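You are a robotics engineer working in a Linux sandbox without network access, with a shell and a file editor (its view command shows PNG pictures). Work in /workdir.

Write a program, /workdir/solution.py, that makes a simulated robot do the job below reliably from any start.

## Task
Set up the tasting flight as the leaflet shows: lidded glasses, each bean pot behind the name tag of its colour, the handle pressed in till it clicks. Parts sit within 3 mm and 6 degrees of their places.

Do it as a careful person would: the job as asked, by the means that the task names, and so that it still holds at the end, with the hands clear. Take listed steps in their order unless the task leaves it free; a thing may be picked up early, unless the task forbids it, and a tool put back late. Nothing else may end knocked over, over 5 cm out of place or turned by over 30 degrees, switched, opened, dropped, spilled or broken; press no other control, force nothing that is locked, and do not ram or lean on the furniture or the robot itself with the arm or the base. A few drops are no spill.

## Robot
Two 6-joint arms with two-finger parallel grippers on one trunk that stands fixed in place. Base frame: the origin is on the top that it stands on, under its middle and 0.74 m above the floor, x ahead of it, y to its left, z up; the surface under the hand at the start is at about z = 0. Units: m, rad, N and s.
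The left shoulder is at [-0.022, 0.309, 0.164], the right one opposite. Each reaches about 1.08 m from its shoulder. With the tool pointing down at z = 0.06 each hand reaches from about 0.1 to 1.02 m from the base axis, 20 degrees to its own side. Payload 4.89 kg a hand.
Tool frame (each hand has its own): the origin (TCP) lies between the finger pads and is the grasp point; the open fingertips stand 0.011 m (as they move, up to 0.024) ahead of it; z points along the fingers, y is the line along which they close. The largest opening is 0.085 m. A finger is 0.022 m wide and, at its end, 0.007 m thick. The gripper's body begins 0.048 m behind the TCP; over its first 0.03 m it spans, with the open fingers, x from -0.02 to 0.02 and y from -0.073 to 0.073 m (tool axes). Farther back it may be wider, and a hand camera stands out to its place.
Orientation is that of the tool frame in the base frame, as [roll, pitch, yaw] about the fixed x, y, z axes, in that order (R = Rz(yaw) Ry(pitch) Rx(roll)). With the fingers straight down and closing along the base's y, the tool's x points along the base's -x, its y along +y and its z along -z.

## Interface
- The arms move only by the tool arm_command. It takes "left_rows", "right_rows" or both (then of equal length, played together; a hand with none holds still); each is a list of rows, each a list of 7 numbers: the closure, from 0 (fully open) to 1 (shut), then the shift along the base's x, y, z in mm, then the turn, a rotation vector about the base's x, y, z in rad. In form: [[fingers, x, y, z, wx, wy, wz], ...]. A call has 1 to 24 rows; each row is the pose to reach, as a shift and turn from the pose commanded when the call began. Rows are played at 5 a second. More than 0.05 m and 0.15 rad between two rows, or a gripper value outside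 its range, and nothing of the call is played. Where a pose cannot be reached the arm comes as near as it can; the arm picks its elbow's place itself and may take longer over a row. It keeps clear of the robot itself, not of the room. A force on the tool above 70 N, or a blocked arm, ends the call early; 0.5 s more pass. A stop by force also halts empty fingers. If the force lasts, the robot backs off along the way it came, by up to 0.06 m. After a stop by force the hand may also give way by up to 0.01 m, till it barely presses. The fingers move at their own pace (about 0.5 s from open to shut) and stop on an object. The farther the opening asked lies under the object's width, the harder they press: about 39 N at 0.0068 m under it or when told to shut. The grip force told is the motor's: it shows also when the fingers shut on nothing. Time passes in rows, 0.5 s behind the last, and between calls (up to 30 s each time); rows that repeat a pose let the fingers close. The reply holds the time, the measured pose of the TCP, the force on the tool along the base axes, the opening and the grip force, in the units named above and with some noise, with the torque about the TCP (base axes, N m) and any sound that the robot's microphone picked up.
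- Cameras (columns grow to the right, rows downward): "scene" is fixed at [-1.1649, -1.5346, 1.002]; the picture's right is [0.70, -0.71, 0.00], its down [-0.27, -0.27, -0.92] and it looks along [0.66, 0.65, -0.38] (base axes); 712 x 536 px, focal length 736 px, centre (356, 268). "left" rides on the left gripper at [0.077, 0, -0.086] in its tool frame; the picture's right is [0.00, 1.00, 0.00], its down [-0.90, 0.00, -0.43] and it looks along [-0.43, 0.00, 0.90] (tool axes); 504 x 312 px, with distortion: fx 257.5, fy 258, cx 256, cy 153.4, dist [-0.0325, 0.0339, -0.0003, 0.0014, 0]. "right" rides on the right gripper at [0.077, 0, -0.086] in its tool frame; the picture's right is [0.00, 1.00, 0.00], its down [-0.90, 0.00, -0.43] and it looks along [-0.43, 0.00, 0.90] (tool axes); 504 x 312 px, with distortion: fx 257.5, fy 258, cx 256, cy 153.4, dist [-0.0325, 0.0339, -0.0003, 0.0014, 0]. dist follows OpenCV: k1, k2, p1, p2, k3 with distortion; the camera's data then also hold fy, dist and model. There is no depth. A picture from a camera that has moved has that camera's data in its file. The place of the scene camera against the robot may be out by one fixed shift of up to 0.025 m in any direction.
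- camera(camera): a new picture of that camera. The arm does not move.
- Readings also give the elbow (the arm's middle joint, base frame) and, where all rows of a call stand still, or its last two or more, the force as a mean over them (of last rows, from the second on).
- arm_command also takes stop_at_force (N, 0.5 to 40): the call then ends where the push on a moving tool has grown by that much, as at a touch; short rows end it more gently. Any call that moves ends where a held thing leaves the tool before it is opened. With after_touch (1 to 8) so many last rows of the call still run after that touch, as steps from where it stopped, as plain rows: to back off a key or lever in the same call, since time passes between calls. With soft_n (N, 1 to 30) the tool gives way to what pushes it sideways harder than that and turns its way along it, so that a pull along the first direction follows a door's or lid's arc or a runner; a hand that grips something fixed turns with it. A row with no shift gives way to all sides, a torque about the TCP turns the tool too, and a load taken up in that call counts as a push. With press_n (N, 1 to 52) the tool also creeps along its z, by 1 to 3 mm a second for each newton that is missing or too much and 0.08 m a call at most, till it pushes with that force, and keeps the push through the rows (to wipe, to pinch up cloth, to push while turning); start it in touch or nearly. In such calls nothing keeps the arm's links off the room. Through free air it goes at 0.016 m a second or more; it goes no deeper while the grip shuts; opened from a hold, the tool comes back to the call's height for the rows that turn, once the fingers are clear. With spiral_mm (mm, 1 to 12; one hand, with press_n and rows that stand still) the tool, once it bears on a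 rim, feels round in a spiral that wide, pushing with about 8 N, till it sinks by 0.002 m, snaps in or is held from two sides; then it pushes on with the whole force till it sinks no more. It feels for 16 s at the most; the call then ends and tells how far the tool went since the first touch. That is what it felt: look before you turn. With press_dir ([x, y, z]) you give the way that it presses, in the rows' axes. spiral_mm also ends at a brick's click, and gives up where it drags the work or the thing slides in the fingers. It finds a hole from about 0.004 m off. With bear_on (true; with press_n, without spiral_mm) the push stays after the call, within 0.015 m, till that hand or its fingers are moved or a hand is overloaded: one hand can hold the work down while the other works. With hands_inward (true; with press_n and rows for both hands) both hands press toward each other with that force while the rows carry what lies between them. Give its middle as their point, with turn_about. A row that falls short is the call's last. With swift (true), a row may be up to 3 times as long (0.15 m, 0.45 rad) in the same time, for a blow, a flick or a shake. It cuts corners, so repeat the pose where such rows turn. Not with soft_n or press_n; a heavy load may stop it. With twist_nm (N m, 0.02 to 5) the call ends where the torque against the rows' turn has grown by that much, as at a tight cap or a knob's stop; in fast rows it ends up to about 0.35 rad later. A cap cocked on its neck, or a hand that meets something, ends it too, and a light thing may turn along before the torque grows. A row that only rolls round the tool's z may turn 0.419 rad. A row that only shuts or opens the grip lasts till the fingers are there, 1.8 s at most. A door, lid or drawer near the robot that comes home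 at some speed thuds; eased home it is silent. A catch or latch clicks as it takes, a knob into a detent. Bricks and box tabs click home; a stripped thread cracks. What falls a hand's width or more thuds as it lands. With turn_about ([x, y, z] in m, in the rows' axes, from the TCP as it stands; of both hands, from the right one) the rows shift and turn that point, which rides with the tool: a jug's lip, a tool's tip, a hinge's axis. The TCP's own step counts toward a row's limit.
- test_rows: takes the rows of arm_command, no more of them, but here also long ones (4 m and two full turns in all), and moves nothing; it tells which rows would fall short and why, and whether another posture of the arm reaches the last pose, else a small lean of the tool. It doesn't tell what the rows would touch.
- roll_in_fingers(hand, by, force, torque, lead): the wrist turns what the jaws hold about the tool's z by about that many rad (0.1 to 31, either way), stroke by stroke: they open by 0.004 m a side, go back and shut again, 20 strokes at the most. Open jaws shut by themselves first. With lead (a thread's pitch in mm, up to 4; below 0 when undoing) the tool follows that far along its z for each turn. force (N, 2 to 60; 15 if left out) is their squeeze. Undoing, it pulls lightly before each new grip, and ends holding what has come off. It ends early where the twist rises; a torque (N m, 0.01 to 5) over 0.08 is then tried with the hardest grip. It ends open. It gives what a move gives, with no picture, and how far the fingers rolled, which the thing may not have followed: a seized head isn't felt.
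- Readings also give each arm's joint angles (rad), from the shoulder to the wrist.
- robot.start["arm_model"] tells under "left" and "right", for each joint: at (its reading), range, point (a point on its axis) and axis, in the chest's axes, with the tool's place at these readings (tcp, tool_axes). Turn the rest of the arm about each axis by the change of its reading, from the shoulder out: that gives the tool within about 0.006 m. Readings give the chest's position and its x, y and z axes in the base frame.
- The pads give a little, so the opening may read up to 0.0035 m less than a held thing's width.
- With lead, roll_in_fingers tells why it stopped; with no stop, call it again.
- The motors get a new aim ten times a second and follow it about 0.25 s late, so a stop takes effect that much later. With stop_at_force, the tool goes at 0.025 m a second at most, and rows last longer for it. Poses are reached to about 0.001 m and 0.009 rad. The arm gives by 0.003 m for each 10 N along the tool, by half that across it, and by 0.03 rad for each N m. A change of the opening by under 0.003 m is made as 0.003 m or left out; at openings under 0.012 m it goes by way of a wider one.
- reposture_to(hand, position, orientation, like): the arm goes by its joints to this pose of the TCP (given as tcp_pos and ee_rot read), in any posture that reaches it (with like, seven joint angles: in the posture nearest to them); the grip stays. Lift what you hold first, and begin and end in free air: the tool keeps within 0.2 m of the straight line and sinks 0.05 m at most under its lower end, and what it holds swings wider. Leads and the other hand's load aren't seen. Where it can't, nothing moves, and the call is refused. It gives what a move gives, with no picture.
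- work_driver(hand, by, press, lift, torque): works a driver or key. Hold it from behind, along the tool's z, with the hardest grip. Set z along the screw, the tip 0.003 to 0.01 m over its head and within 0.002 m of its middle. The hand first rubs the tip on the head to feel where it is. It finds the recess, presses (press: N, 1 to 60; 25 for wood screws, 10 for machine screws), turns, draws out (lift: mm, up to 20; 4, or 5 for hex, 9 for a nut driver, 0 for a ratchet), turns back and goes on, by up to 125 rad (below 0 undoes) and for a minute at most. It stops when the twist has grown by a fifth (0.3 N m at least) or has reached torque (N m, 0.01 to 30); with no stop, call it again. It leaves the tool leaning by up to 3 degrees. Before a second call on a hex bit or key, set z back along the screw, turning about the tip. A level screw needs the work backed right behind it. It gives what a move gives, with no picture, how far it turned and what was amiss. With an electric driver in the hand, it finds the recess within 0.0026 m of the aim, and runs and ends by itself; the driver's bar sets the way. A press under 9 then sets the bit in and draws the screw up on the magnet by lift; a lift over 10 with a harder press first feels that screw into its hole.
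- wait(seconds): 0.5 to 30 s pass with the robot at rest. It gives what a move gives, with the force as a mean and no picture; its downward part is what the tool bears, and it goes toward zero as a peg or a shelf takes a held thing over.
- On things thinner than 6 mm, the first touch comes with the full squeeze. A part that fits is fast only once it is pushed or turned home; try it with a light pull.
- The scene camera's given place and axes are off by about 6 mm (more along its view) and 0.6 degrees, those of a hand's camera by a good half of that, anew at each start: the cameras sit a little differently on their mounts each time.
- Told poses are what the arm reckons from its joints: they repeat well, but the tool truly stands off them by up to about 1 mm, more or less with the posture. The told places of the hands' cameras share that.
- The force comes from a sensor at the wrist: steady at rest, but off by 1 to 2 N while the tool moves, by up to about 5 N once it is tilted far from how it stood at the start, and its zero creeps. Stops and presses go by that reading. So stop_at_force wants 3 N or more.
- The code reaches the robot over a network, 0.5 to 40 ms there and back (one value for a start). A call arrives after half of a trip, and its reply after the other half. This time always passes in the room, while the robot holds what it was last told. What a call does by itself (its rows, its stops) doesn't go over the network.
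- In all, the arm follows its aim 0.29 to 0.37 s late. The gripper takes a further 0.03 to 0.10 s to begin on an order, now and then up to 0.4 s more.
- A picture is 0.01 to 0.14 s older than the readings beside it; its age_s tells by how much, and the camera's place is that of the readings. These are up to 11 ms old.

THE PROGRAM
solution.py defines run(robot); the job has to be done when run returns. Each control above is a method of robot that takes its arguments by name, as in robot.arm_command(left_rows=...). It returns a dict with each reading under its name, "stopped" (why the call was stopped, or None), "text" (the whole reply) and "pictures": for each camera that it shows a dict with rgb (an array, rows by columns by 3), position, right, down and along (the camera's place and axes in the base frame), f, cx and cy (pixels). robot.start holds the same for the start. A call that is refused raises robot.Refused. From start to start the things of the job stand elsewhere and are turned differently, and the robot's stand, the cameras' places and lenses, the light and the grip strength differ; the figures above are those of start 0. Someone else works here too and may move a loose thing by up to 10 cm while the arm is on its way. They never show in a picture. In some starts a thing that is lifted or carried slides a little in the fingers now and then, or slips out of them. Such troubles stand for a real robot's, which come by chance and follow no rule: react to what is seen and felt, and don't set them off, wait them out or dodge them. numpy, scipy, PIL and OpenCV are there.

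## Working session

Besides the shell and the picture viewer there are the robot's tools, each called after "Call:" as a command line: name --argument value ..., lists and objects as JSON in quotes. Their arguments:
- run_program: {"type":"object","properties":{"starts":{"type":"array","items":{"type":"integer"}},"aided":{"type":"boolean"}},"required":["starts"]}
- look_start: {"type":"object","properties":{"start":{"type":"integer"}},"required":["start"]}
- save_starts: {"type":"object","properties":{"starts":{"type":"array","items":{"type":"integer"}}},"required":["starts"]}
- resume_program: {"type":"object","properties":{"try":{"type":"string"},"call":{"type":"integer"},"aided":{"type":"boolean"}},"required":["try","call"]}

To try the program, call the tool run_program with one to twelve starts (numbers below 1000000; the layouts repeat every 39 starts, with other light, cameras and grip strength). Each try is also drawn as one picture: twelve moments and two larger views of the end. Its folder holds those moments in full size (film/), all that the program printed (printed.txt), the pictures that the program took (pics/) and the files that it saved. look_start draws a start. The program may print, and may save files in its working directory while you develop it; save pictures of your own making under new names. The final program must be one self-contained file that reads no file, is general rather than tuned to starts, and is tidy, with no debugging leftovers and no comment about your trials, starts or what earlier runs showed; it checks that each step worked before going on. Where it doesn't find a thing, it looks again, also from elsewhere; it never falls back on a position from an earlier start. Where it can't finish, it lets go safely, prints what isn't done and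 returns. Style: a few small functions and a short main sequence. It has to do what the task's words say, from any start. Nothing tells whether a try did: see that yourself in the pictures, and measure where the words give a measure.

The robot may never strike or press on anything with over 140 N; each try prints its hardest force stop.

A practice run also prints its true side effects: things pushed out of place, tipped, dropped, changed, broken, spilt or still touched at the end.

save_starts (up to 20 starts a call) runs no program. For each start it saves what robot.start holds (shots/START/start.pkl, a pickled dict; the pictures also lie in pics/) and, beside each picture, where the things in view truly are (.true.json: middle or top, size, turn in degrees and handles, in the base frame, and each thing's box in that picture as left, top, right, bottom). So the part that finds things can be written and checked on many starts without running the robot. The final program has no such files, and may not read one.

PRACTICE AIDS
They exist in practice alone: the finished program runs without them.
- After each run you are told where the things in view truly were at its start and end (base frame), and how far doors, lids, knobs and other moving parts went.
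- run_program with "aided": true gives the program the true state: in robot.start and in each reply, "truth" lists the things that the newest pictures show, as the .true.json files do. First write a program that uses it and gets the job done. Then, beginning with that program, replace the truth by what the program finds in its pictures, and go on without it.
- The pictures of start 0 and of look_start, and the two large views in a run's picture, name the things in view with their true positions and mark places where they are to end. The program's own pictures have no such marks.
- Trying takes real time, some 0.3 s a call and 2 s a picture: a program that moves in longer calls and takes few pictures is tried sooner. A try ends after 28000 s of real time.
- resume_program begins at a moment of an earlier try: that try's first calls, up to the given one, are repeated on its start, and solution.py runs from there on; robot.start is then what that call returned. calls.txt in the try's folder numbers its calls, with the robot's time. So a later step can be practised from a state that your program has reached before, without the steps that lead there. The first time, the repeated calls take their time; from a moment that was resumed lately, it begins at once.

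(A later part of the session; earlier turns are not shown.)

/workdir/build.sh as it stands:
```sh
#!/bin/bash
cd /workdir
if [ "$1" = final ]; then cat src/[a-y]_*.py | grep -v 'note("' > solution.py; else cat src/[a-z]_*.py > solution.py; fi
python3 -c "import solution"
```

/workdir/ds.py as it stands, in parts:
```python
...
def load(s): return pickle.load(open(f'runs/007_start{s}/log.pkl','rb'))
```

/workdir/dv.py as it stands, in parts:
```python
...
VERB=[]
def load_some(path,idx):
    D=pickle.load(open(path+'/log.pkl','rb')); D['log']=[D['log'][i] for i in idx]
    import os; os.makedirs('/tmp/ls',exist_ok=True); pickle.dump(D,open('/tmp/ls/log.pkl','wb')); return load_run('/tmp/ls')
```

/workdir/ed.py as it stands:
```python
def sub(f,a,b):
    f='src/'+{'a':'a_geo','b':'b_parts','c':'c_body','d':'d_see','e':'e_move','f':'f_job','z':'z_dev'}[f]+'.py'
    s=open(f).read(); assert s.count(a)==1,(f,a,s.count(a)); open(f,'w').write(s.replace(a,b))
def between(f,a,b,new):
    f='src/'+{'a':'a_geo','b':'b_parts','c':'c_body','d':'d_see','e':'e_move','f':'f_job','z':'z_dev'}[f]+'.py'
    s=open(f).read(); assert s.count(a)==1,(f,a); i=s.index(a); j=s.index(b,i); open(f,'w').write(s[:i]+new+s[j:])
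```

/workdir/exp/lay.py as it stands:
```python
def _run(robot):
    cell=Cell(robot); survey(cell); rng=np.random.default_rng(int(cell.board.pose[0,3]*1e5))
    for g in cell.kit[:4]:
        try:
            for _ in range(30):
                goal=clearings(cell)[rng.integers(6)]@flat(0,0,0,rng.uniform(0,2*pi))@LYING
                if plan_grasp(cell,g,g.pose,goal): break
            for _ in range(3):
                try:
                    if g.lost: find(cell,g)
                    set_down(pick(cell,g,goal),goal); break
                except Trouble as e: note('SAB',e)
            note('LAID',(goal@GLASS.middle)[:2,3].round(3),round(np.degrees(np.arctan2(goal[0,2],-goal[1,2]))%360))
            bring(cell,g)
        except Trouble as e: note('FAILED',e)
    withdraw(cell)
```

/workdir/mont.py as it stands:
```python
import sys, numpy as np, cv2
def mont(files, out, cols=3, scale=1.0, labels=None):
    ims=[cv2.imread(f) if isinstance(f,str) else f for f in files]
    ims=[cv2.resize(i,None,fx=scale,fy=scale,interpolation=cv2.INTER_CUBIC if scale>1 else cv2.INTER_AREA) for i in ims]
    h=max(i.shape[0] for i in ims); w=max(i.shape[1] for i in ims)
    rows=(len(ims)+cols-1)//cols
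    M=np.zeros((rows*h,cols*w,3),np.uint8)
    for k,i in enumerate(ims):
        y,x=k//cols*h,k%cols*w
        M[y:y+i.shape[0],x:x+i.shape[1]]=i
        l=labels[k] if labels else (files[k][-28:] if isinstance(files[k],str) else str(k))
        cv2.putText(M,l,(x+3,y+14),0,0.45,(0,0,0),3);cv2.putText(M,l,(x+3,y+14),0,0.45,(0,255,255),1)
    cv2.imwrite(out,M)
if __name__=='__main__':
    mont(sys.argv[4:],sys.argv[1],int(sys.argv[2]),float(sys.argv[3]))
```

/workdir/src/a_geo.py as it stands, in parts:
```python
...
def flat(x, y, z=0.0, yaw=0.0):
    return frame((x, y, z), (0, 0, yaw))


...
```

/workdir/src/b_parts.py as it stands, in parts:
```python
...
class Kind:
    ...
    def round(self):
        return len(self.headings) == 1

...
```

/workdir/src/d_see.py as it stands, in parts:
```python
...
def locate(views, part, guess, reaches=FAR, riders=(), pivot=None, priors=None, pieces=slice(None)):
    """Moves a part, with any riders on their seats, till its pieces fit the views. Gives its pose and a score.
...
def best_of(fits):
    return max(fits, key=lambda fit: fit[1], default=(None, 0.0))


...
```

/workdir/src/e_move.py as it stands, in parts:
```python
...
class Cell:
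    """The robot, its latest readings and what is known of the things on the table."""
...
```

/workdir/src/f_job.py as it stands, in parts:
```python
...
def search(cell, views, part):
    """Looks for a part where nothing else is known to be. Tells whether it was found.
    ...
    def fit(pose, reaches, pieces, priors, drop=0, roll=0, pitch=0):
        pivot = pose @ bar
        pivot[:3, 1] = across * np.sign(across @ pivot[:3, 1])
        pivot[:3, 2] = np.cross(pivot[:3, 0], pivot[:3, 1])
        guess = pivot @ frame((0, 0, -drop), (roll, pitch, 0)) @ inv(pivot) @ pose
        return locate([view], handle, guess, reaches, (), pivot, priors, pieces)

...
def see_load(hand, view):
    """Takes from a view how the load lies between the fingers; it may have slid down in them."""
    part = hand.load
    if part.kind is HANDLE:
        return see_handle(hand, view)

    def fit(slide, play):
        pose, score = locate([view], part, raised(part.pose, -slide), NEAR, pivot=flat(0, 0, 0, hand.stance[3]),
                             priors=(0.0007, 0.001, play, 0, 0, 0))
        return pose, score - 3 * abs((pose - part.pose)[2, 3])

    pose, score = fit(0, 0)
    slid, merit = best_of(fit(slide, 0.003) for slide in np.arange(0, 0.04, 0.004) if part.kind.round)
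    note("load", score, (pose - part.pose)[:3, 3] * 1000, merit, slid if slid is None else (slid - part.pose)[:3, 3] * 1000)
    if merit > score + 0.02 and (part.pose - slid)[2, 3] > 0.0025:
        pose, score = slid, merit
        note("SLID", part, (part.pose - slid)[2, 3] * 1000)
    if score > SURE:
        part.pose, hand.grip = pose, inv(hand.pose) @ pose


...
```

```bash
cd /workdir && cp -r src old/src_c9 && python3 - <<'E'
from ed import *
sub('f','''    pose, score = fit(0, 0)
    slid, merit = best_of(fit(slide, 0.003) for slide in np.arange(0, 0.04, 0.004) if part.kind.round)
''','''    longest, margin = (0.04, 0.02) if part.kind.round else (0.02, 0.07)
    pose, score = fit(0, 0)
    slid, merit = best_of(fit(slide, 0.003) for slide in np.arange(0, longest, 0.004))
''')
sub('f','if merit > score + 0.02 and','if merit > score + margin and')
E
./build.sh; cat > t72.py <<'E'
from dv import *
import sys
VERB.append(1)
from lay import truth as tr
for run in sorted(glob.glob('runs/028*')+glob.glob('runs/030*')):
    s=int(run.split('start')[1])%39
    D=pickle.load(open(run+'/log.pkl','rb'))
    V=load_some(run,range(14))
    c=Cell(type('R',(),dict(start={}))())
    T=tr(s); b=[t for t in T if 'board' in t['name']][0]
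    c.board.pose=flat(*b['centre'][:2],0,np.radians(b['yaw'])); c.board.lost=False
    VERB.clear(); search(c,V,c.leaflet); VERB.append(1)
    print(run,end=' '); search(c,V,c.kit[-1])
    i=next((i for i,l in enumerate(D['log']) if l['load']==18),None)
    if i:
        for v in load_some(run,[i-2,i-1]):
            h=v.P[18]; p,sc=locate([v],h,h.pose); print('   confirm',round(sc,2),(p-h.pose)[:2,3]*1000)
E
python3 t72.py 2>&1 | cut -c1-150
```

```text
runs/028_start113 search handle 0.8232850717746644 [0.4711 0.1624 0.085 ] [np.float64(0.0), np.float64(0.0), np.float64(0.01), np.float64(0.04), np.fl
   confirm 0.8 [-0.7036 -0.0458]
   confirm 0.85 [ 0.3596 -0.0542]
runs/028_start150 search handle 0.7747044153932625 [ 0.4759 -0.2063  0.085 ] [np.float64(0.0), np.float64(0.0), np.float64(0.0), np.float64(0.03), np.
   confirm 0.8 [-0.9178 -0.6102]
   confirm 0.87 [0.0871 0.6185]
runs/028_start39 search handle 0.7621819173374227 [0.3961 0.0422 0.085 ] [np.float64(0.0), np.float64(0.0), np.float64(0.01), np.float64(0.1), np.floa
   confirm 0.79 [0.3023 0.3826]
   confirm 0.82 [ 0.6058 -0.6432]
runs/028_start40 search handle 0.7970745243968631 [0.4184 0.1083 0.085 ] [np.float64(0.02), np.float64(0.02), np.float64(0.04), np.float64(0.05), np.f
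   confirm 0.77 [-0.3816  0.5519]
   confirm 0.85 [0.3822 0.0507]
runs/028_start42 search handle 0.7983848157464625 [ 0.4453 -0.1198  0.085 ] [np.float64(0.0), np.float64(0.0), np.float64(0.0), np.float64(0.01), np.f
runs/028_start43 search handle 0.7619035033159696 [0.4462 0.0466 0.085 ] [np.float64(0.0), np.float64(0.0), np.float64(0.0), np.float64(0.05), np.floa
   confirm 0.79 [0.1821 0.6696]
   confirm 0.81 [0.0156 0.355 ]
runs/028_start44 search handle 0.7894552222289177 [0.4722 0.1548 0.085 ] [np.float64(0.02), np.float64(0.02), np.float64(0.07), np.float64(0.1), np.fl
   confirm 0.81 [-0.4719 -0.045 ]
   confirm 0.83 [ 0.3314 -0.3795]
runs/028_start45 search handle 0.8212471065116015 [ 0.4658 -0.0003  0.085 ] [np.float64(0.0), np.float64(0.0), np.float64(0.06), np.float64(0.07), np.
   confirm 0.81 [0.46   0.0171]
   confirm 0.85 [0.5192 0.4284]
runs/028_start46 search handle 0.8431875211197469 [ 0.4565 -0.018   0.085 ] [np.float64(0.0), np.float64(0.0), np.float64(0.0), np.float64(0.06), np.f
   confirm 0.82 [-0.5997  0.1436]
   confirm 0.84 [ 0.0892 -0.4067]
runs/028_start47 search handle 0.7627888783770508 [0.4636 0.0135 0.085 ] [np.float64(0.0), np.float64(0.0), np.float64(0.03), np.float64(0.08), np.flo
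runs/030_start48 search handle 0.8561687249974334 [0.4873 0.0523 0.085 ] [np.float64(0.0), np.float64(0.0), np.float64(0.0), np.float64(0.06), np.floa
   confirm 0.79 [0.6111 0.5239]
   confirm 0.82 [ 0.1169 -0.1884]
runs/030_start49 search handle 0.7544339544774109 [0.446  0.0204 0.085 ] [np.float64(0.0), np.float64(0.0), np.float64(0.0), np.float64(0.06), np.floa
   confirm 0.8 [0.0647 0.1934]
   confirm 0.86 [0.4355 0.4169]
runs/030_start50 search handle 0.8436891806849494 [ 0.4716 -0.0044  0.085 ] [np.float64(0.0), np.float64(0.0), np.float64(0.07), np.float64(0.08), np.
   confirm 0.81 [0.4047 0.1311]
   confirm 0.82 [ 0.526  -0.7885]
runs/030_start51 search handle 0.7994170502368679 [ 0.385  -0.0001  0.085 ] [np.float64(0.0), np.float64(0.02), np.float64(0.02), np.float64(0.1), np.
   confirm 0.8 [0.1366 0.1946]
   confirm 0.82 [0.2027 0.3427]
runs/030_start53 search handle 0.7911392792480929 [0.4621 0.0097 0.085 ] [np.float64(0.0), np.float64(0.0), np.float64(0.0), np.float64(0.05), np.floa
   confirm 0.76 [0.4591 0.0794]
   confirm 0.83 [ 0.3095 -0.7339]
runs/030_start54 search handle 0.7774673453884327 [ 0.4672 -0.0049  0.085 ] [np.float64(0.0), np.float64(0.01), np.float64(0.05), np.float64(0.06), np
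   confirm 0.79 [ 0.0455 -0.1385]
   confirm 0.8 [ 0.6893 -1.6116]
runs/030_start56 search handle 0.7853860428299352 [ 0.4708 -0.0582  0.085 ] [np.float64(0.0), np.float64(0.02), np.float64(0.02), np.float64(0.05), np
   confirm 0.78 [-0.1623  0.246 ]
   confirm 0.82 [-0.035   1.0055]
runs/030_start57 search handle 0.7988096648706263 [0.4569 0.1608 0.085 ] [np.float64(0.0), np.float64(0.0), np.float64(0.0), np.float64(0.06), np.floa
   confirm 0.82 [0.3686 0.085 ]
   confirm 0.87 [ 0.3382 -0.4546]
runs/030_start58 search handle 0.8412089464767027 [0.472  0.0554 0.085 ] [np.float64(0.0), np.float64(0.0), np.float64(0.03), np.float64(0.04), np.flo
   confirm 0.78 [-0.2674 -0.0728]
   confirm 0.86 [-0.0918  0.2363]
runs/030_start59 search handle 0.8207320838520465 [0.4403 0.0235 0.085 ] [np.float64(0.0), np.float64(0.0), np.float64(0.03), np.float64(0.04), np.flo
   confirm 0.82 [0.2009 0.1067]
   confirm 0.85 [0.1898 0.1684]
```

Call:
run_program --starts '[48,60,61,63,65,67,68,77,70,71]'

```text
start 48: the program ran to its end; ended at 782 s after 586 calls; force stops 0; side effects: none; picture: runs/031_start48/film.png
truly, at the start (base frame, m): flight board middle [0.21, 0.083, 0.011], turned 68.0 degrees; aroma lid middle [0.41, 0.195, 0.014], turned -78.0 degrees; red bean pot middle [0.335, -0.16, 0.016], turned -108.0 degrees; red name tag middle [0.381, -0.268, 0.023], turned -98.0 degrees; tasting glass middle [0.267, 0.43, 0.03], turned -70.0 degrees; aroma lid middle [0.509, 0.461, 0.014], turned 166.0 degrees; orange bean pot middle [0.204, -0.175, 0.016], turned 26.0 degrees; orange name tag middle [0.437, -0.276, 0.023], turned -98.0 degrees; tasting glass middle [0.403, 0.336, 0.03], turned -116.0 degrees; aroma lid middle [0.522, 0.279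, 0.014], turned -113.0 degrees; purple bean pot middle [0.307, -0.307, 0.016], turned 27.0 degrees; purple name tag middle [0.39, -0.205, 0.023], turned -98.0 degrees; tasting glass middle [0.406, 0.435, 0.03], turned -126.0 degrees; aroma lid middle [0.491, 0.369, 0.014], turned -108.0 degrees; green bean pot middle [0.241, -0.248, 0.016], turned 82.0 degrees; green name tag middle [0.445, -0.212, 0.023], turned -98.0 degrees
truly, at the end (base frame, m): flight board middle [0.21, 0.082, 0.011], turned 68.0 degrees; tasting glass middle [0.164, 0.062, 0.042], turned -90.0 degrees; aroma lid middle [0.19, 0.128, 0.079], turned -167.0 degrees; red bean pot middle [0.187, -0.023, 0.029], turned 72.0 degrees; red name tag middle [0.221, -0.035, 0.03], turned 68.0 degrees; tasting glass middle [0.189, 0.128, 0.042], turned 164.0 degrees; aroma lid middle [0.216, 0.193, 0.079], turned 39.0 degrees; orange bean pot middle [0.213, 0.043, 0.029], turned 80.0 degrees; orange name tag middle [0.247, 0.029, 0.03], turned 68.0 degrees; tasting glass middle [0.138, -0.003, 0.042], turned 50.0 degrees; aroma lid middle [0.164, 0.063, 0.079], turned -157.0 degrees; purple bean pot middle [0.239, 0.108, 0.029], turned 12.0 degrees; purple name tag middle [0.273, 0.095, 0.03], turned 68.0 degrees; tasting glass middle [0.215, 0.193, 0.042], turned -96.0 degrees; aroma lid middle [0.137, -0.003, 0.079], turned 155.0 degrees; green bean pot middle [0.265, 0.173, 0.029], turned 58.0 degrees
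[220 p31] SLID glass 2.74
[688 p109] SLID green tag 4.25
[757 p119] PRESSED snap [-0.096   0.2486 -2.1833] [-4.6, -11.4, 53.5]
The tasting flight is set up.
left 0 real 1485 cpu 61 sim 781.8

start 60: the program ran to its end; ended at 709 s after 558 calls; force stops 0; side effects: none; picture: runs/031_start60/film.png
truly, at the start (base frame, m): flight board middle [0.323, 0.025, 0.011], turned -86.0 degrees; tasting glass middle [0.184, 0.18, 0.03], turned -85.0 degrees; aroma lid middle [0.389, 0.296, 0.014], turned -83.0 degrees; red bean pot middle [0.246, -0.263, 0.016], turned -74.0 degrees; red name tag middle [0.458, -0.302, 0.023], turned -83.0 degrees; tasting glass middle [0.192, 0.313, 0.03], turned -58.0 degrees; aroma lid middle [0.387, 0.417, 0.014], turned -63.0 degrees; orange bean pot middle [0.212, -0.15, 0.016], turned -40.0 degrees; orange name tag middle [0.513, -0.295, 0.023], turned -83.0 degrees; tasting glass middle [0.315, 0.265, 0.03], turned -105.0 degrees; aroma lid middle [0.496, 0.274, 0.014], turned -78.0 degrees; purple bean pot middle [0.391, -0.351, 0.016], turned -61.0 degrees; purple name tag middle [0.45, -0.238, 0.023], turned -83.0 degrees; tasting glass middle [0.303, 0.379, 0.03], turned -106.0 degrees; aroma lid middle [0.484, 0.351, 0.014], turned -98.0 degrees; green bean pot middle [0.36, -0.27, 0.016], turned 106.0 degrees
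truly, at the end (base frame, m): flight board middle [0.323, 0.025, 0.011], turned -86.0 degrees; tasting glass middle [0.366, -0.077, 0.042], turned -44.0 degrees; aroma lid middle [0.357, 0.063, 0.079], turned -161.0 degrees; red bean pot middle [0.298, 0.128, 0.029], turned -9.0 degrees; red name tag middle [0.261, 0.125, 0.03], turned -85.0 degrees; tasting glass middle [0.356, 0.063, 0.042], turned -83.0 degrees; aroma lid middle [0.361, -0.007, 0.079], turned -163.0 degrees; orange bean pot middle [0.303, 0.058, 0.029], turned -7.0 degrees; orange name tag middle [0.267, 0.056, 0.03], turned -86.0 degrees; tasting glass middle [0.361, -0.007, 0.042], turned -86.0 degrees; aroma lid middle [0.351, 0.133, 0.079], turned -65.0 degrees; purple bean pot middle [0.308, -0.011, 0.029], turned -52.0 degrees; purple name tag middle [0.272, -0.014, 0.03], turned -86.0 degrees; tasting glass middle [0.351, 0.132, 0.042], turned -154.0 degrees; aroma lid middle [0.367, -0.076, 0.079], turned 177.0 degrees; green bean pot middle [0.313, -0.081, 0.029], turned 118.0 degrees
[682 p119] PRESSED snap [ 0.0609  0.1372 -1.6833] [-8.0, -8.4, 52.0]
The tasting flight is set up.
left 0 real 1390 cpu 59 sim 709.2

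start 61: the program ran to its end; ended at 792 s after 617 calls; force stops 0; side effects: none; picture: runs/031_start61/film.png
truly, at the start (base frame, m): flight board middle [0.17, 0.011, 0.011], turned -83.0 degrees; tasting glass middle [0.362, 0.177, 0.03], turned -95.0 degrees; aroma lid middle [0.39, 0.26, 0.014], turned -126.0 degrees; red bean pot middle [0.352, -0.193, 0.016], turned -120.0 degrees; red name tag middle [0.414, -0.319, 0.023], turned -87.0 degrees; tasting glass middle [0.158, 0.315, 0.03], turned -103.0 degrees; aroma lid middle [0.404, 0.402, 0.014], turned -78.0 degrees; orange bean pot middle [0.168, -0.251, 0.016], turned -28.0 degrees; orange name tag middle [0.47, -0.316, 0.023], turned -87.0 degrees; tasting glass middle [0.255, 0.277, 0.03], turned -93.0 degrees; aroma lid middle [0.496, 0.291, 0.014], turned 1.0 degrees; purple bean pot middle [0.336, -0.354, 0.016], turned -20.0 degrees; purple name tag middle [0.411, -0.255, 0.023], turned -87.0 degrees; tasting glass middle [0.332, 0.366, 0.03], turned -91.0 degrees; aroma lid middle [0.499, 0.366, 0.014], turned -89.0 degrees; green bean pot middle [0.326, -0.257, 0.016], turned 58.0 degrees
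truly, at the end (base frame, m): flight board middle [0.17, 0.011, 0.011], turned -83.0 degrees; tasting glass middle [0.211, -0.019, 0.042], turned -49.0 degrees; aroma lid middle [0.202, 0.05, 0.079], turned 167.0 degrees; red bean pot middle [0.14, 0.113, 0.029], turned -59.0 degrees; tasting glass middle [0.193, 0.12, 0.042], turned -149.0 degrees; aroma lid middle [0.211, -0.019, 0.079], turned -169.0 degrees; orange bean pot middle [0.148, 0.044, 0.029], turned -125.0 degrees; tasting glass middle [0.202, 0.051, 0.042], turned -77.0 degrees; aroma lid middle [0.192, 0.12, 0.079], turned 1.0 degrees; purple bean pot middle [0.157, -0.026, 0.029], turned -178.0 degrees; tasting glass middle [0.22, -0.088, 0.042], turned -174.0 degrees; aroma lid middle [0.219, -0.088, 0.079], turned -172.0 degrees; green bean pot middle [0.165, -0.096, 0.029], turned 65.0 degrees; carry handle middle [0.461, 0.016, 0.085], turned -87.0 degrees
[564 p95] TROUBLE orange tag there is no room to set the orange tag in
[565 p95] TROUBLE orange tag there is no room to set the orange tag in
[614 p101] TROUBLE orange tag there is no room to set the orange tag in
[615 p101] TROUBLE orange tag there is no room to set the orange tag in
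[664 p107] TROUBLE orange tag there is no room to set the orange tag in
[666 p107] TROUBLE orange tag there is no room to set the orange tag in
[714 p113] TROUBLE orange tag there is no room to set the orange tag in
[715 p113] TROUBLE orange tag there is no room to set the orange tag in
[759 p119] TROUBLE orange tag there is no room to set the orange tag in
[761 p119] TROUBLE orange tag there is no room to set the orange tag in
Stopped: the orange tag could not be put in place. Not in place: orange tag, purple tag, green tag, handle
left 4 real 1428 cpu 63 sim 791.8

start 63: the program ran to its end; ended at 1021 s after 713 calls; force stops 0; side effects: none; picture: runs/031_start63/film.png
truly, at the start (base frame, m): flight board middle [0.258, -0.021, 0.011], turned -105.0 degrees; tasting glass middle [0.169, 0.257, 0.03], turned -56.0 degrees; aroma lid middle [0.413, 0.234, 0.014], turned -88.0 degrees; red bean pot middle [0.305, -0.268, 0.016], turned -81.0 degrees; red name tag middle [0.393, -0.336, 0.023], turned -90.0 degrees; tasting glass middle [0.22, 0.359, 0.03], turned -83.0 degrees; aroma lid middle [0.425, 0.322, 0.014], turned -87.0 degrees; orange bean pot middle [0.205, -0.274, 0.016], turned -59.0 degrees; orange name tag middle [0.449, -0.336, 0.023], turned -90.0 degrees; tasting glass middle [0.341, 0.247, 0.03], turned -99.0 degrees; aroma lid middle [0.543, 0.26, 0.014], turned -91.0 degrees; purple bean pot middle [0.302, -0.375, 0.016], turned 27.0 degrees; purple name tag middle [0.393, -0.272, 0.023], turned -90.0 degrees; tasting glass middle [0.339, 0.373, 0.03], turned -110.0 degrees; aroma lid middle [0.537, 0.368, 0.014], turned -79.0 degrees; green bean pot middle [0.198, -0.371, 0.016], turned 72.0 degrees
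truly, at the end (base frame, m): flight board middle [0.258, -0.022, 0.011], turned -105.0 degrees; tasting glass middle [0.302, 0.003, 0.042], turned -79.0 degrees; aroma lid middle [0.302, 0.003, 0.079], turned -162.0 degrees; red bean pot middle [0.268, 0.084, 0.029], turned -56.0 degrees; red name tag middle [0.234, 0.094, 0.03], turned -105.0 degrees; tasting glass middle [0.32, 0.071, 0.042], turned -143.0 degrees; aroma lid middle [0.32, 0.071, 0.079], turned -135.0 degrees; orange bean pot middle [0.25, 0.017, 0.029], turned -6.0 degrees; orange name tag middle [0.215, 0.027, 0.03], turned -105.0 degrees; tasting glass middle [0.284, -0.065, 0.042], turned -66.0 degrees; aroma lid middle [0.266, -0.133, 0.079], turned 178.0 degrees; purple bean pot middle [0.232, -0.051, 0.029], turned -143.0 degrees; purple name tag middle [0.197, -0.041, 0.03], turned -105.0 degrees; tasting glass middle [0.266, -0.132, 0.042], turned 144.0 degrees; aroma lid middle [0.284, -0.065, 0.079], turned -178.0 degrees; green bean pot middle [0.214, -0.119, 0.029], turned -139.0 degrees
[605 p95] TROUBLE orange tag the orange tag slipped out of the fingers
[633 p101] STAND [0.57   0.06   0.0035] False 4.54
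[729 p107] STAND [0.48 0.22 0.  ] True 2.57
[996 p137] PRESSED snap [ 0.717  -0.2379 -1.9833] [-8.8, -8.0, 50.9]
The tasting flight is set up.
left 0 real 1828 cpu 101 sim 1020.9

start 65: the program ran to its end; ended at 766 s after 582 calls; force stops 0; side effects: none; picture: runs/031_start65/film.png
truly, at the start (base frame, m): flight board middle [0.304, -0.048, 0.011], turned -75.0 degrees; tasting glass middle [0.176, 0.174, 0.03], turned -98.0 degrees; aroma lid middle [0.307, 0.214, 0.014], turned -54.0 degrees; red bean pot middle [0.347, -0.266, 0.016], turned 124.0 degrees; red name tag middle [0.432, -0.32, 0.023], turned -78.0 degrees; aroma lid middle [0.29, 0.358, 0.014], turned -117.0 degrees; orange bean pot middle [0.24, -0.289, 0.016], turned -52.0 degrees; orange name tag middle [0.487, -0.309, 0.023], turned -78.0 degrees; tasting glass middle [0.171, 0.257, 0.03], turned -92.0 degrees; aroma lid middle [0.437, 0.277, 0.014], turned -53.0 degrees; purple bean pot middle [0.344, -0.377, 0.016], turned 43.0 degrees; purple name tag middle [0.418, -0.258, 0.023], turned -78.0 degrees; tasting glass middle [0.213, 0.344, 0.03], turned -82.0 degrees; aroma lid middle [0.416, 0.361, 0.014], turned -171.0 degrees; green bean pot middle [0.179, -0.381, 0.016], turned 55.0 degrees; green name tag middle [0.473, -0.246, 0.023], turned -78.0 degrees
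truly, at the end (base frame, m): flight board middle [0.302, -0.048, 0.011], turned -76.0 degrees; tasting glass middle [0.362, -0.142, 0.042], turned 142.0 degrees; aroma lid middle [0.345, -0.074, 0.079], turned -85.0 degrees; red bean pot middle [0.259, 0.05, 0.029], turned 161.0 degrees; red name tag middle [0.224, 0.041, 0.03], turned -76.0 degrees; tasting glass middle [0.312, 0.062, 0.042], turned -120.0 degrees; aroma lid middle [0.311, 0.062, 0.079], turned -134.0 degrees; orange bean pot middle [0.276, -0.019, 0.029], turned 46.0 degrees; orange name tag middle [0.241, -0.028, 0.03], turned -76.0 degrees; tasting glass middle [0.345, -0.074, 0.042], turned -106.0 degrees; aroma lid middle [0.362, -0.143, 0.079], turned -121.0 degrees; purple bean pot middle [0.293, -0.087, 0.029], turned 78.0 degrees; purple name tag middle [0.258, -0.096, 0.03], turned -76.0 degrees; tasting glass middle [0.328, -0.006, 0.042], turned -128.0 degrees; aroma lid middle [0.328, -0.006, 0.079], turned 105.0 degrees; green bean pot middle [0.31, -0.155, 0.029], turned -151.0 degrees
[519 p82] TROUBLE green pot the green pot is not where it was
[739 p123] PRESSED snap [-0.0653  0.6448 -1.6833] [-7.6, -7.4, 51.6]
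The tasting flight is set up.
left 0 real 1439 cpu 62 sim 765.6

start 67: the program ran to its end; ended at 786 s after 587 calls; force stops 0; side effects: none; picture: runs/031_start67/film.png
truly, at the start (base frame, m): flight board middle [0.294, -0.033, 0.011], turned -77.0 degrees; tasting glass middle [0.212, 0.191, 0.03], turned -83.0 degrees; aroma lid middle [0.384, 0.235, 0.014], turned 110.0 degrees; red bean pot middle [0.392, -0.255, 0.016], turned -76.0 degrees; red name tag middle [0.481, -0.354, 0.023], turned -80.0 degrees; tasting glass middle [0.16, 0.305, 0.03], turned -59.0 degrees; aroma lid middle [0.382, 0.321, 0.014], turned -77.0 degrees; orange bean pot middle [0.273, -0.298, 0.016], turned -51.0 degrees; orange name tag middle [0.536, -0.344, 0.023], turned -80.0 degrees; tasting glass middle [0.291, 0.212, 0.03], turned -113.0 degrees; aroma lid middle [0.506, 0.18, 0.014], turned -66.0 degrees; purple bean pot middle [0.288, -0.396, 0.016], turned -4.0 degrees; purple name tag middle [0.47, -0.291, 0.023], turned -80.0 degrees; tasting glass middle [0.3, 0.298, 0.03], turned -77.0 degrees; aroma lid middle [0.485, 0.307, 0.014], turned -95.0 degrees; green bean pot middle [0.353, -0.328, 0.016], turned -87.0 degrees
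truly, at the end (base frame, m): flight board middle [0.295, -0.034, 0.011], turned -77.0 degrees; aroma lid middle [0.338, -0.06, 0.079], turned 55.0 degrees; red bean pot middle [0.256, 0.065, 0.029], turned -89.0 degrees; red name tag middle [0.22, 0.057, 0.03], turned -77.0 degrees; orange bean pot middle [0.271, -0.004, 0.029], turned 91.0 degrees; tasting glass middle [0.354, -0.128, 0.042], turned -85.0 degrees; purple name tag middle [0.25, -0.079, 0.03], turned -77.0 degrees; aroma lid middle [0.354, -0.128, 0.079], turned -164.0 degrees; carry handle middle [0.33, -0.026, 0.087], turned -77.0 degrees
[126 p16] TROUBLE glass the glass is not where it was
[758 p123] PRESSED snap [-0.1171  0.4731 -2.1833] [-9.1, -7.2, 51.8]
The tasting flight is set up.
left 0 real 1443 cpu 62 sim 785.7

start 68: the program ran to its end; ended at 699 s after 555 calls; force stops 0; side effects: none; picture: runs/031_start68/film.png
truly, at the start (base frame, m): flight board middle [0.257, 0.035, 0.011], turned -71.0 degrees; tasting glass middle [0.275, 0.325, 0.03], turned -92.0 degrees; aroma lid middle [0.49, 0.289, 0.014], turned -100.0 degrees; red bean pot middle [0.318, -0.227, 0.016], turned -98.0 degrees; red name tag middle [0.384, -0.29, 0.023], turned -98.0 degrees; tasting glass middle [0.346, 0.391, 0.03], turned -105.0 degrees; aroma lid middle [0.507, 0.391, 0.014], turned 137.0 degrees; orange bean pot middle [0.174, -0.201, 0.016], turned -46.0 degrees; orange name tag middle [0.44, -0.298, 0.023], turned -98.0 degrees; tasting glass middle [0.406, 0.259, 0.03], turned -27.0 degrees; aroma lid middle [0.593, 0.152, 0.014], turned -71.0 degrees; purple bean pot middle [0.313, -0.301, 0.016], turned 16.0 degrees; purple name tag middle [0.393, -0.227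, 0.023], turned -98.0 degrees; tasting glass middle [0.427, 0.415, 0.03], turned -116.0 degrees; aroma lid middle [0.6, 0.304, 0.014], turned 61.0 degrees; green bean pot middle [0.244, -0.231, 0.016], turned -136.0 degrees
truly, at the end (base frame, m): flight board middle [0.257, 0.034, 0.011], turned -71.0 degrees; tasting glass middle [0.302, 0.013, 0.042], turned -148.0 degrees; aroma lid middle [0.302, 0.013, 0.079], turned -134.0 degrees; red bean pot middle [0.207, 0.128, 0.029], turned -59.0 degrees; red name tag middle [0.172, 0.116, 0.03], turned -71.0 degrees; tasting glass middle [0.326, -0.053, 0.042], turned 176.0 degrees; aroma lid middle [0.326, -0.052, 0.079], turned 58.0 degrees; orange bean pot middle [0.229, 0.062, 0.029], turned 33.0 degrees; orange name tag middle [0.195, 0.05, 0.03], turned -71.0 degrees; tasting glass middle [0.258, 0.145, 0.042], turned -58.0 degrees; aroma lid middle [0.28, 0.079, 0.079], turned 15.0 degrees; purple bean pot middle [0.253, -0.005, 0.029], turned 75.0 degrees; purple name tag middle [0.218, -0.016, 0.03], turned -71.0 degrees; tasting glass middle [0.28, 0.079, 0.042], turned 104.0 degrees; aroma lid middle [0.257, 0.145, 0.079], turned 28.0 degrees; green bean pot middle [0.275, -0.07, 0.029], turned -52.0 degrees
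[125 p21] TROUBLE glass the glass is not where it was
[673 p122] PRESSED snap [-0.3986  0.8564 -2.3833] [-7.6, -9.9, 53.3]
The tasting flight is set up.
left 0 real 1339 cpu 59 sim 699.4

start 77: the program ran to its end; ended at 732 s after 551 calls; force stops 0; side effects: none; picture: runs/031_start77/film.png
truly, at the start (base frame, m): flight board middle [0.237, 0.14, 0.011], turned -121.0 degrees; tasting glass middle [0.32, 0.394, 0.03], turned -92.0 degrees; aroma lid middle [0.49, 0.308, 0.014], turned -113.0 degrees; red bean pot middle [0.122, -0.09, 0.016], turned -131.0 degrees; red name tag middle [0.178, -0.184, 0.023], turned -120.0 degrees; tasting glass middle [0.416, 0.497, 0.03], turned -104.0 degrees; aroma lid middle [0.531, 0.396, 0.014], turned -114.0 degrees; orange bean pot middle [0.079, 0.119, 0.016], turned -90.0 degrees; orange name tag middle [0.226, -0.212, 0.023], turned -120.0 degrees; tasting glass middle [0.374, 0.318, 0.03], turned -115.0 degrees; aroma lid middle [0.561, 0.256, 0.014], turned -132.0 degrees; purple bean pot middle [0.079, -0.169, 0.016], turned -27.0 degrees; purple name tag middle [0.21, -0.129, 0.023], turned -120.0 degrees; tasting glass middle [0.453, 0.405, 0.03], turned -122.0 degrees; aroma lid middle [0.627, 0.391, 0.014], turned -94.0 degrees; green bean pot middle [0.042, -0.084, 0.016], turned 30.0 degrees
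truly, at the end (base frame, m): flight board middle [0.237, 0.139, 0.011], turned -120.0 degrees; tasting glass middle [0.286, 0.151, 0.042], turned 177.0 degrees; aroma lid middle [0.214, 0.031, 0.079], turned 127.0 degrees; red bean pot middle [0.275, 0.238, 0.029], turned -64.0 degrees; red name tag middle [0.243, 0.257, 0.03], turned -120.0 degrees; tasting glass middle [0.215, 0.03, 0.042], turned 113.0 degrees; aroma lid middle [0.285, 0.151, 0.079], turned -78.0 degrees; orange bean pot middle [0.239, 0.177, 0.029], turned -64.0 degrees; orange name tag middle [0.207, 0.195, 0.03], turned -121.0 degrees; tasting glass middle [0.25, 0.09, 0.042], turned -123.0 degrees; aroma lid middle [0.25, 0.091, 0.079], turned 130.0 degrees; purple bean pot middle [0.204, 0.117, 0.029], turned 4.0 degrees; purple name tag middle [0.173, 0.136, 0.03], turned -120.0 degrees; tasting glass middle [0.321, 0.211, 0.042], turned -115.0 degrees; aroma lid middle [0.321, 0.212, 0.079], turned -116.0 degrees; green bean pot middle [0.169, 0.056, 0.029], turned -94.0 degrees
[705 p119] PRESSED snap [ 0.7287 -0.5883 -1.9833] [-10.4, 4.6, 52.3]
The tasting flight is set up.
left 0 real 1447 cpu 59 sim 731.5

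start 70: the program ran to its end; ended at 726 s after 563 calls; force stops 0; side effects: none; picture: runs/031_start70/film.png
truly, at the start (base frame, m): flight board middle [0.241, 0.011, 0.011], turned -91.0 degrees; tasting glass middle [0.208, 0.244, 0.03], turned -71.0 degrees; aroma lid middle [0.42, 0.282, 0.014], turned -92.0 degrees; red bean pot middle [0.355, -0.201, 0.016], turned -89.0 degrees; red name tag middle [0.444, -0.309, 0.023], turned -86.0 degrees; tasting glass middle [0.124, 0.293, 0.03], turned -98.0 degrees; aroma lid middle [0.428, 0.401, 0.014], turned -97.0 degrees; orange bean pot middle [0.279, -0.269, 0.016], turned -57.0 degrees; orange name tag middle [0.5, -0.306, 0.023], turned -86.0 degrees; tasting glass middle [0.388, 0.201, 0.03], turned -84.0 degrees; aroma lid middle [0.566, 0.163, 0.014], turned -82.0 degrees; purple bean pot middle [0.364, -0.322, 0.016], turned 16.0 degrees; purple name tag middle [0.44, -0.245, 0.023], turned -86.0 degrees; tasting glass middle [0.317, 0.373, 0.03], turned -100.0 degrees; aroma lid middle [0.522, 0.383, 0.014], turned 74.0 degrees; green bean pot middle [0.23, -0.356, 0.016], turned 150.0 degrees
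truly, at the end (base frame, m): flight board middle [0.241, 0.011, 0.011], turned -91.0 degrees; tasting glass middle [0.278, 0.044, 0.042], turned -95.0 degrees; aroma lid middle [0.276, -0.026, 0.079], turned -151.0 degrees; red bean pot middle [0.227, 0.116, 0.029], turned -82.0 degrees; red name tag middle [0.19, 0.117, 0.03], turned -91.0 degrees; tasting glass middle [0.276, -0.026, 0.042], turned -130.0 degrees; aroma lid middle [0.278, 0.044, 0.079], turned 164.0 degrees; orange bean pot middle [0.225, 0.046, 0.029], turned 3.0 degrees; orange name tag middle [0.188, 0.047, 0.03], turned -91.0 degrees; tasting glass middle [0.28, 0.114, 0.042], turned -138.0 degrees; aroma lid middle [0.281, 0.115, 0.079], turned -99.0 degrees; purple bean pot middle [0.223, -0.024, 0.029], turned 24.0 degrees; purple name tag middle [0.187, -0.022, 0.03], turned -91.0 degrees; tasting glass middle [0.275, -0.095, 0.042], turned -109.0 degrees; aroma lid middle [0.275, -0.096, 0.079], turned -17.0 degrees; green bean pot middle [0.222, -0.094, 0.029], turned -34.0 degrees
[661 p116] SLID 0.824 0.899 [ 1.0314 13.5695] [  0.9541 -12.2347  -3.1832]
[701 p119] PRESSED snap [ 0.2203 -0.2623 -1.9833] [-8.9, -9.4, 52.3]
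The tasting flight is set up.
left 0 real 1387 cpu 58 sim 725.8

start 71: the program ran to its end; ended at 806 s after 585 calls; force stops 0; side effects: none; picture: runs/031_start71/film.png
truly, at the start (base frame, m): flight board middle [0.291, -0.012, 0.011], turned 103.0 degrees; aroma lid middle [0.355, 0.244, 0.014], turned -70.0 degrees; red bean pot middle [0.349, -0.267, 0.016], turned -78.0 degrees; red name tag middle [0.446, -0.298, 0.023], turned -78.0 degrees; tasting glass middle [0.164, 0.323, 0.03], turned -64.0 degrees; aroma lid middle [0.326, 0.371, 0.014], turned 98.0 degrees; orange bean pot middle [0.271, -0.27, 0.016], turned -12.0 degrees; orange name tag middle [0.5, -0.287, 0.023], turned -78.0 degrees; tasting glass middle [0.279, 0.232, 0.03], turned -67.0 degrees; aroma lid middle [0.424, 0.297, 0.014], turned -78.0 degrees; purple bean pot middle [0.356, -0.32, 0.016], turned -9.0 degrees; purple name tag middle [0.433, -0.235, 0.023], turned -78.0 degrees; tasting glass middle [0.236, 0.368, 0.03], turned -76.0 degrees; aroma lid middle [0.417, 0.366, 0.014], turned -76.0 degrees; green bean pot middle [0.186, -0.287, 0.016], turned -173.0 degrees; green name tag middle [0.487, -0.224, 0.023], turned -78.0 degrees
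truly, at the end (base frame, m): flight board middle [0.291, -0.012, 0.011], turned 103.0 degrees; tasting glass middle [0.28, -0.122, 0.042], turned -107.0 degrees; aroma lid middle [0.264, -0.055, 0.079], turned -87.0 degrees; red bean pot middle [0.332, -0.11, 0.029], turned 4.0 degrees; red name tag middle [0.368, -0.101, 0.03], turned 104.0 degrees; tasting glass middle [0.231, 0.081, 0.042], turned -87.0 degrees; aroma lid middle [0.248, 0.013, 0.079], turned 15.0 degrees; orange bean pot middle [0.316, -0.043, 0.029], turned 2.0 degrees; orange name tag middle [0.351, -0.034, 0.03], turned 104.0 degrees; tasting glass middle [0.248, 0.013, 0.042], turned -31.0 degrees; aroma lid middle [0.281, -0.122, 0.079], turned -87.0 degrees; purple bean pot middle [0.3, 0.026, 0.029], turned 11.0 degrees; purple name tag middle [0.335, 0.034, 0.03], turned 103.0 degrees; tasting glass middle [0.265, -0.055, 0.042], turned -70.0 degrees; aroma lid middle [0.231, 0.081, 0.079], turned -160.0 degrees; green bean pot middle [0.283, 0.094, 0.029], turned -48.0 degrees
[778 p119] PRESSED snap [-0.2757 -0.1712 -1.2833] [-8.7, -9.8, 52.7]
The tasting flight is set up.
left 0 real 1455 cpu 59 sim 806.1
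```

View /workdir/runs/031_start61/film.png

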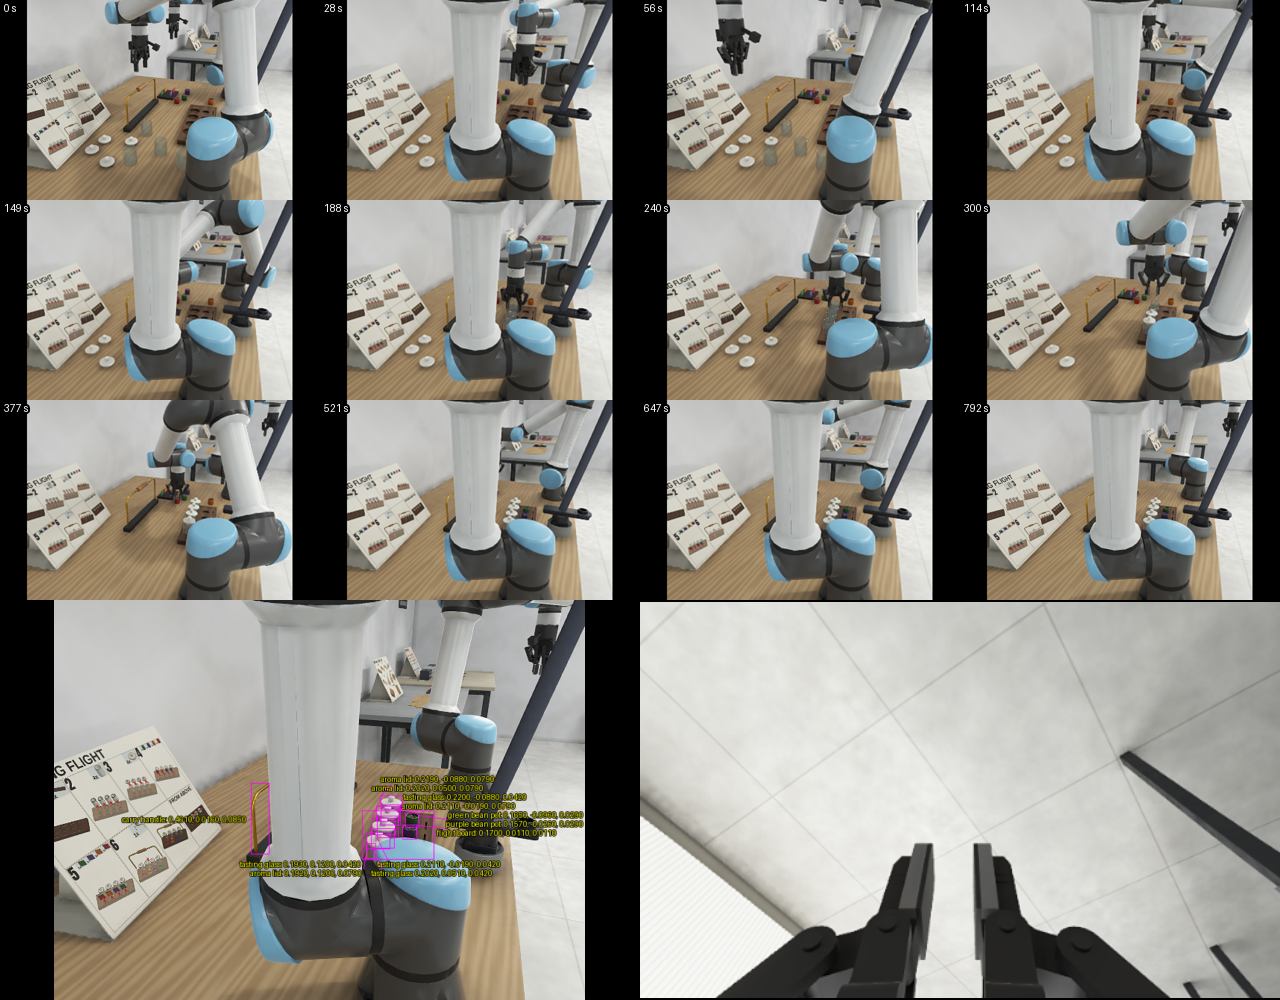

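```bash
cd /workdir && grep -n "" runs/031_start61/notes.txt | sed -n '/red tag/,$p' | tail -60 | cut -c1-220 | head -40; cat fake.py
```

```text
151:[516 p86] board 0.849 [ 0.1009 -0.4125] 0.00124
152:[516 p86] check green pot 0.873 [-0.5    -0.2939]
153:[521 p87] confirm red tag 0.891 [0.2238 0.1532] 0.0235 [ 0.4134 -0.3181  0.1284  1.602   0.002 ]
154:[525 p88] confirm red tag 0.672 [1.0795 0.7529] 0.0053 [ 0.414  -0.3183  0.0507  1.62    0.005 ]
155:[528 p88] shut 0.004 [-0.1529  0.3153  0.1405] [-0.0052  0.0043 -0.0026]
156:[531 p89] load 0.72 [0.657  0.0575 0.    ] 0.74 [ 0.6174 -0.5905 -1.4333]
157:[535 p90] load 0.725 [0.3744 0.0246 0.    ] 0.731 [ 0.3869 -0.2244 -0.9357]
158:[535 p90] board 0.826 [ 0.7752 -0.5107] 0.00194
159:[539 p91] load 0.728 [-0.1979  0.0554  0.    ] 0.748 [-0.2232 -0.2153 -0.9582]
160:[539 p91] board 0.781 [1.1746 0.2538] 0.00576
161:[543 p91] down [ 0.2941  0.5254 -0.0991] [-0.0046  0.004   0.0012] [ 0.1031  0.1082  0.0555  1.7058 -0.    ]
162:[546 p92] board 0.826 [-1.1728 -0.0126] -0.00406
163:[546 p92] check red tag 0.886 [0.2779 0.8134]
164:[554 p93] confirm orange tag 0.706 [-1.6667 -0.5976] -0.0157 [ 0.4701 -0.3086  0.13   -1.5254  0.452 ]
165:[558 p94] confirm orange tag 0.358 [-0.8232  1.3651] -0.000201 [ 0.4687 -0.3092  0.053  -1.5433  0.452 ]
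166:[560 p94] shut 0.004 [0.4965 0.2541 0.481 ] [ 0.007  -0.0001  0.0082]
167:[564 p95] load 0.785 [-1.3927  0.1336  0.    ] 0.788 [-1.4397  0.1879  0.0722]
168:[564 p95] TROUBLE orange tag there is no room to set the orange tag in
169:[565 p95] TROUBLE orange tag there is no room to set the orange tag in
170:[574 p95] down [ 0.3069  0.2296 10.8975] [-0.0089 -0.0014  0.0055] [ 0.4704 -0.3092  0.0512 -1.5318  0.443 ]
171:[576 p95] sunk [ 0.3069  0.1296 10.7975]
172:[580 p95] spiral  it sank and bears again, or is held fro [-1.3931 -0.6704 -0.0025] [0.8 0.6 0.7]
173:[594 p98] search orange tag 0.751 [ 0.4686 -0.3153  0.023 ] [(0.0), (0.0), (0.0), 0.0, (0.41), (0.75)]
174:[604 p99] confirm orange tag 0.864 [ 0.5003 -1.0343] -0.00135 [ 0.4673 -0.3081  0.1309 -1.5268  0.449 ]
175:[608 p100] confirm orange tag 0.696 [-0.9315 -0.3018] -0.00933 [ 0.469  -0.3093  0.0531 -1.5288  0.449 ]
176:[611 p100] shut 0.004 [ 0.2756 -0.0769  0.081 ] [ 0.0011 -0.0014  0.0001]
177:[614 p101] load 0.749 [-1.5243 -0.3154  0.    ] 0.736 [-1.454   0.6386 -2.5138]
178:[614 p101] TROUBLE orange tag there is no room to set the orange tag in
179:[615 p101] TROUBLE orange tag there is no room to set the orange tag in
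180:[624 p101] down [ 0.2759 -0.4162 10.9984] [-0.      0.0011 -0.0005] [ 0.4706 -0.309   0.0508 -1.5283  0.449 ]
181:[626 p101] sunk [ 0.3759  0.0838 10.9984]
182:[630 p101] spiral  it sank and bears again, or is held fro [-2.1241 -0.3162 -0.0016] [0.9 0.5 0.1]
183:[644 p104] search orange tag 0.773 [ 0.4687 -0.3154  0.023 ] [(0.0), (0.0), (0.0), (0.25), (0.34), (0.77)]
184:[654 p105] confirm orange tag 0.912 [ 0.3023 -0.994 ] 0.013 [ 0.4682 -0.3083  0.1308 -1.5247  0.452 ]
185:[658 p106] confirm orange tag 0.357 [-0.5797  0.538 ] -0.0313 [ 0.4685 -0.3093  0.0525 -1.5171  0.449 ]
186:[661 p106] shut 0.004 [0.4354 0.106  0.281 ] [ 0.0047  0.0053 -0.003 ]
187:[664 p107] load 0.8 [-1.3036  0.0864  0.    ] 0.816 [-1.2243  1.0154 -3.3413]
188:[664 p107] TROUBLE orange tag there is no room to set the orange tag in
189:[666 p107] TROUBLE orange tag there is no room to set the orange tag in
190:[675 p107] down [ 0.2964  0.1853 10.8975] [-0.0001  0.0009 -0.0004] [ 0.4703 -0.3093  0.051  -1.5174  0.445 ]
"""Kinematic stand-in: checks that plans and routes exist for every layout (no pictures)."""
import glob,pickle,time,sys
for f in sorted(glob.glob('src/[a-y]_*.py')): exec(open(f).read())
from lay import truth
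np.set_printoptions(suppress=True,precision=3,linewidth=200)
def note(*a): pass
class Fake:
    Refused=ValueError
    def __init__(s,st): s.start={k:v for k,v in st.items() if k!='pictures'}; s.now=dict(s.start); s.t=0; s.paths=[]
    def arm_command(s,left_rows=None,right_rows=None,**kw):
        h='left' if left_rows else 'right'; rows=np.array(left_rows or right_rows); assert len(rows)<=24
        R=Rotation.from_rotvec(np.vstack([[0,0,0],rows[:,4:]])); 
        assert (R[1:]*R[:-1].inv()).magnitude().max()<.15 and norm(np.diff(np.vstack([[0,0,0],rows[:,1:4]]),axis=0),axis=1).max()<50
        n=dict(s.now); n[h+'_tcp_pos']=np.array(n[h+'_tcp_pos'])+rows[-1,1:4]/1000; n[h+'_ee_rot']=(R[-1]*Rotation.from_euler('xyz',n[h+'_ee_rot'])).as_euler('xyz')
        n[h+'_grip_width']=max(s.held,0.085*(1-rows[-1,0])); n['stopped']=None; n['text']=''; s.now=n; s.t+=len(rows)*.2+.5; return n
    held=0
    def test_rows(s,**k): return dict(text='every row')
def world(s):
    if isinstance(s,str):
        cell=Cell(Fake(pickle.load(open(f'shots/{int(s.split("start")[1])%39}/start.pkl','rb'))))
        l=next(l for l in pickle.load(open(f'runs/{s}/log.pkl','rb'))['log'] if all(p is not None for p in l['poses']))
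        for p,q in zip((cell.board,cell.leaflet,*cell.kit),l['poses']): p.pose,p.lost=q,False
        return cell
    cell=Cell(Fake(pickle.load(open(f'shots/{s}/start.pkl','rb')))); T=truth(s); used=set()
    for p in (cell.board,cell.leaflet,*cell.kit):
        key={'pot':p.tint+' bean','tag':p.tint+' name'}.get(p.kind.name,p.kind.name)
        for i,t in enumerate(T):
            if key in t['name'] and i not in used:
                used.add(i); p.pose=flat(*t["centre"][:2],p.kind.rest,0 if p.kind.round else np.radians(t['yaw'])); p.lost=False; break
    return cell
if __name__=='__main__':
  for s in [int(a) if a.isdigit() else a for a in sys.argv[1:]] if sys.argv[1:] else range(39):
    cell=world(s); t0=time.time(); out=[]
    try:
        for h in cell.hands: h.follow(h.line(raised(h.pose,max(0,.32-h.stance[2]))))
        Hand.look=lambda s:None
        for h in cell.hands[::-1]: assert len(tour(h))==4; assert len(circle(h,cell.board.pose))==3
    except Trouble as e: out.append('SURVEY '+str(e))
    for part in cell.kit:
        if part.pose is None: out.append('-'); continue
        try:
            hand,tool,grip,w,o=plan_grasp(cell,part,part.pose,part.seat(cell.board.pose))[1]; take_over(hand); hand.opening=o; travel(hand,stance_of(raised(tool,LIFT)))
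            cell.robot.held=w; hand.set_fingers(0); hand.load,hand.grip=part,grip
            c,t2=best_stance(hand,part,part.seat(cell.board.pose),grip,w+.012); travel(hand,stance_of(raised(t2,max(.11-part.kind.seat[1],.05))))
            g=[gaps(hand,stance_of(t)[None],x,part)[1].min()*1000 for t,x in((tool,o),(t2,w+.012))]
            out.append(f"{hand.name[0]}{stance_of(tool)[4]:+.2f}".replace('+0.00','').replace('-0.00','')+(f'({g[0]:.0f},{g[1]:.0f})' if min(g)<5 else ''))
        except (Trouble,TypeError) as e: out.append(f'!!{str(e)[:30]}')
        cell.robot.held=0
        for h in cell.hands: h.load=None
        part.seated,part.pose=True,part.seat(cell.board.pose)
    print(s,' '.join(out),round(time.time()-t0,1),round(cell.robot.t))
```

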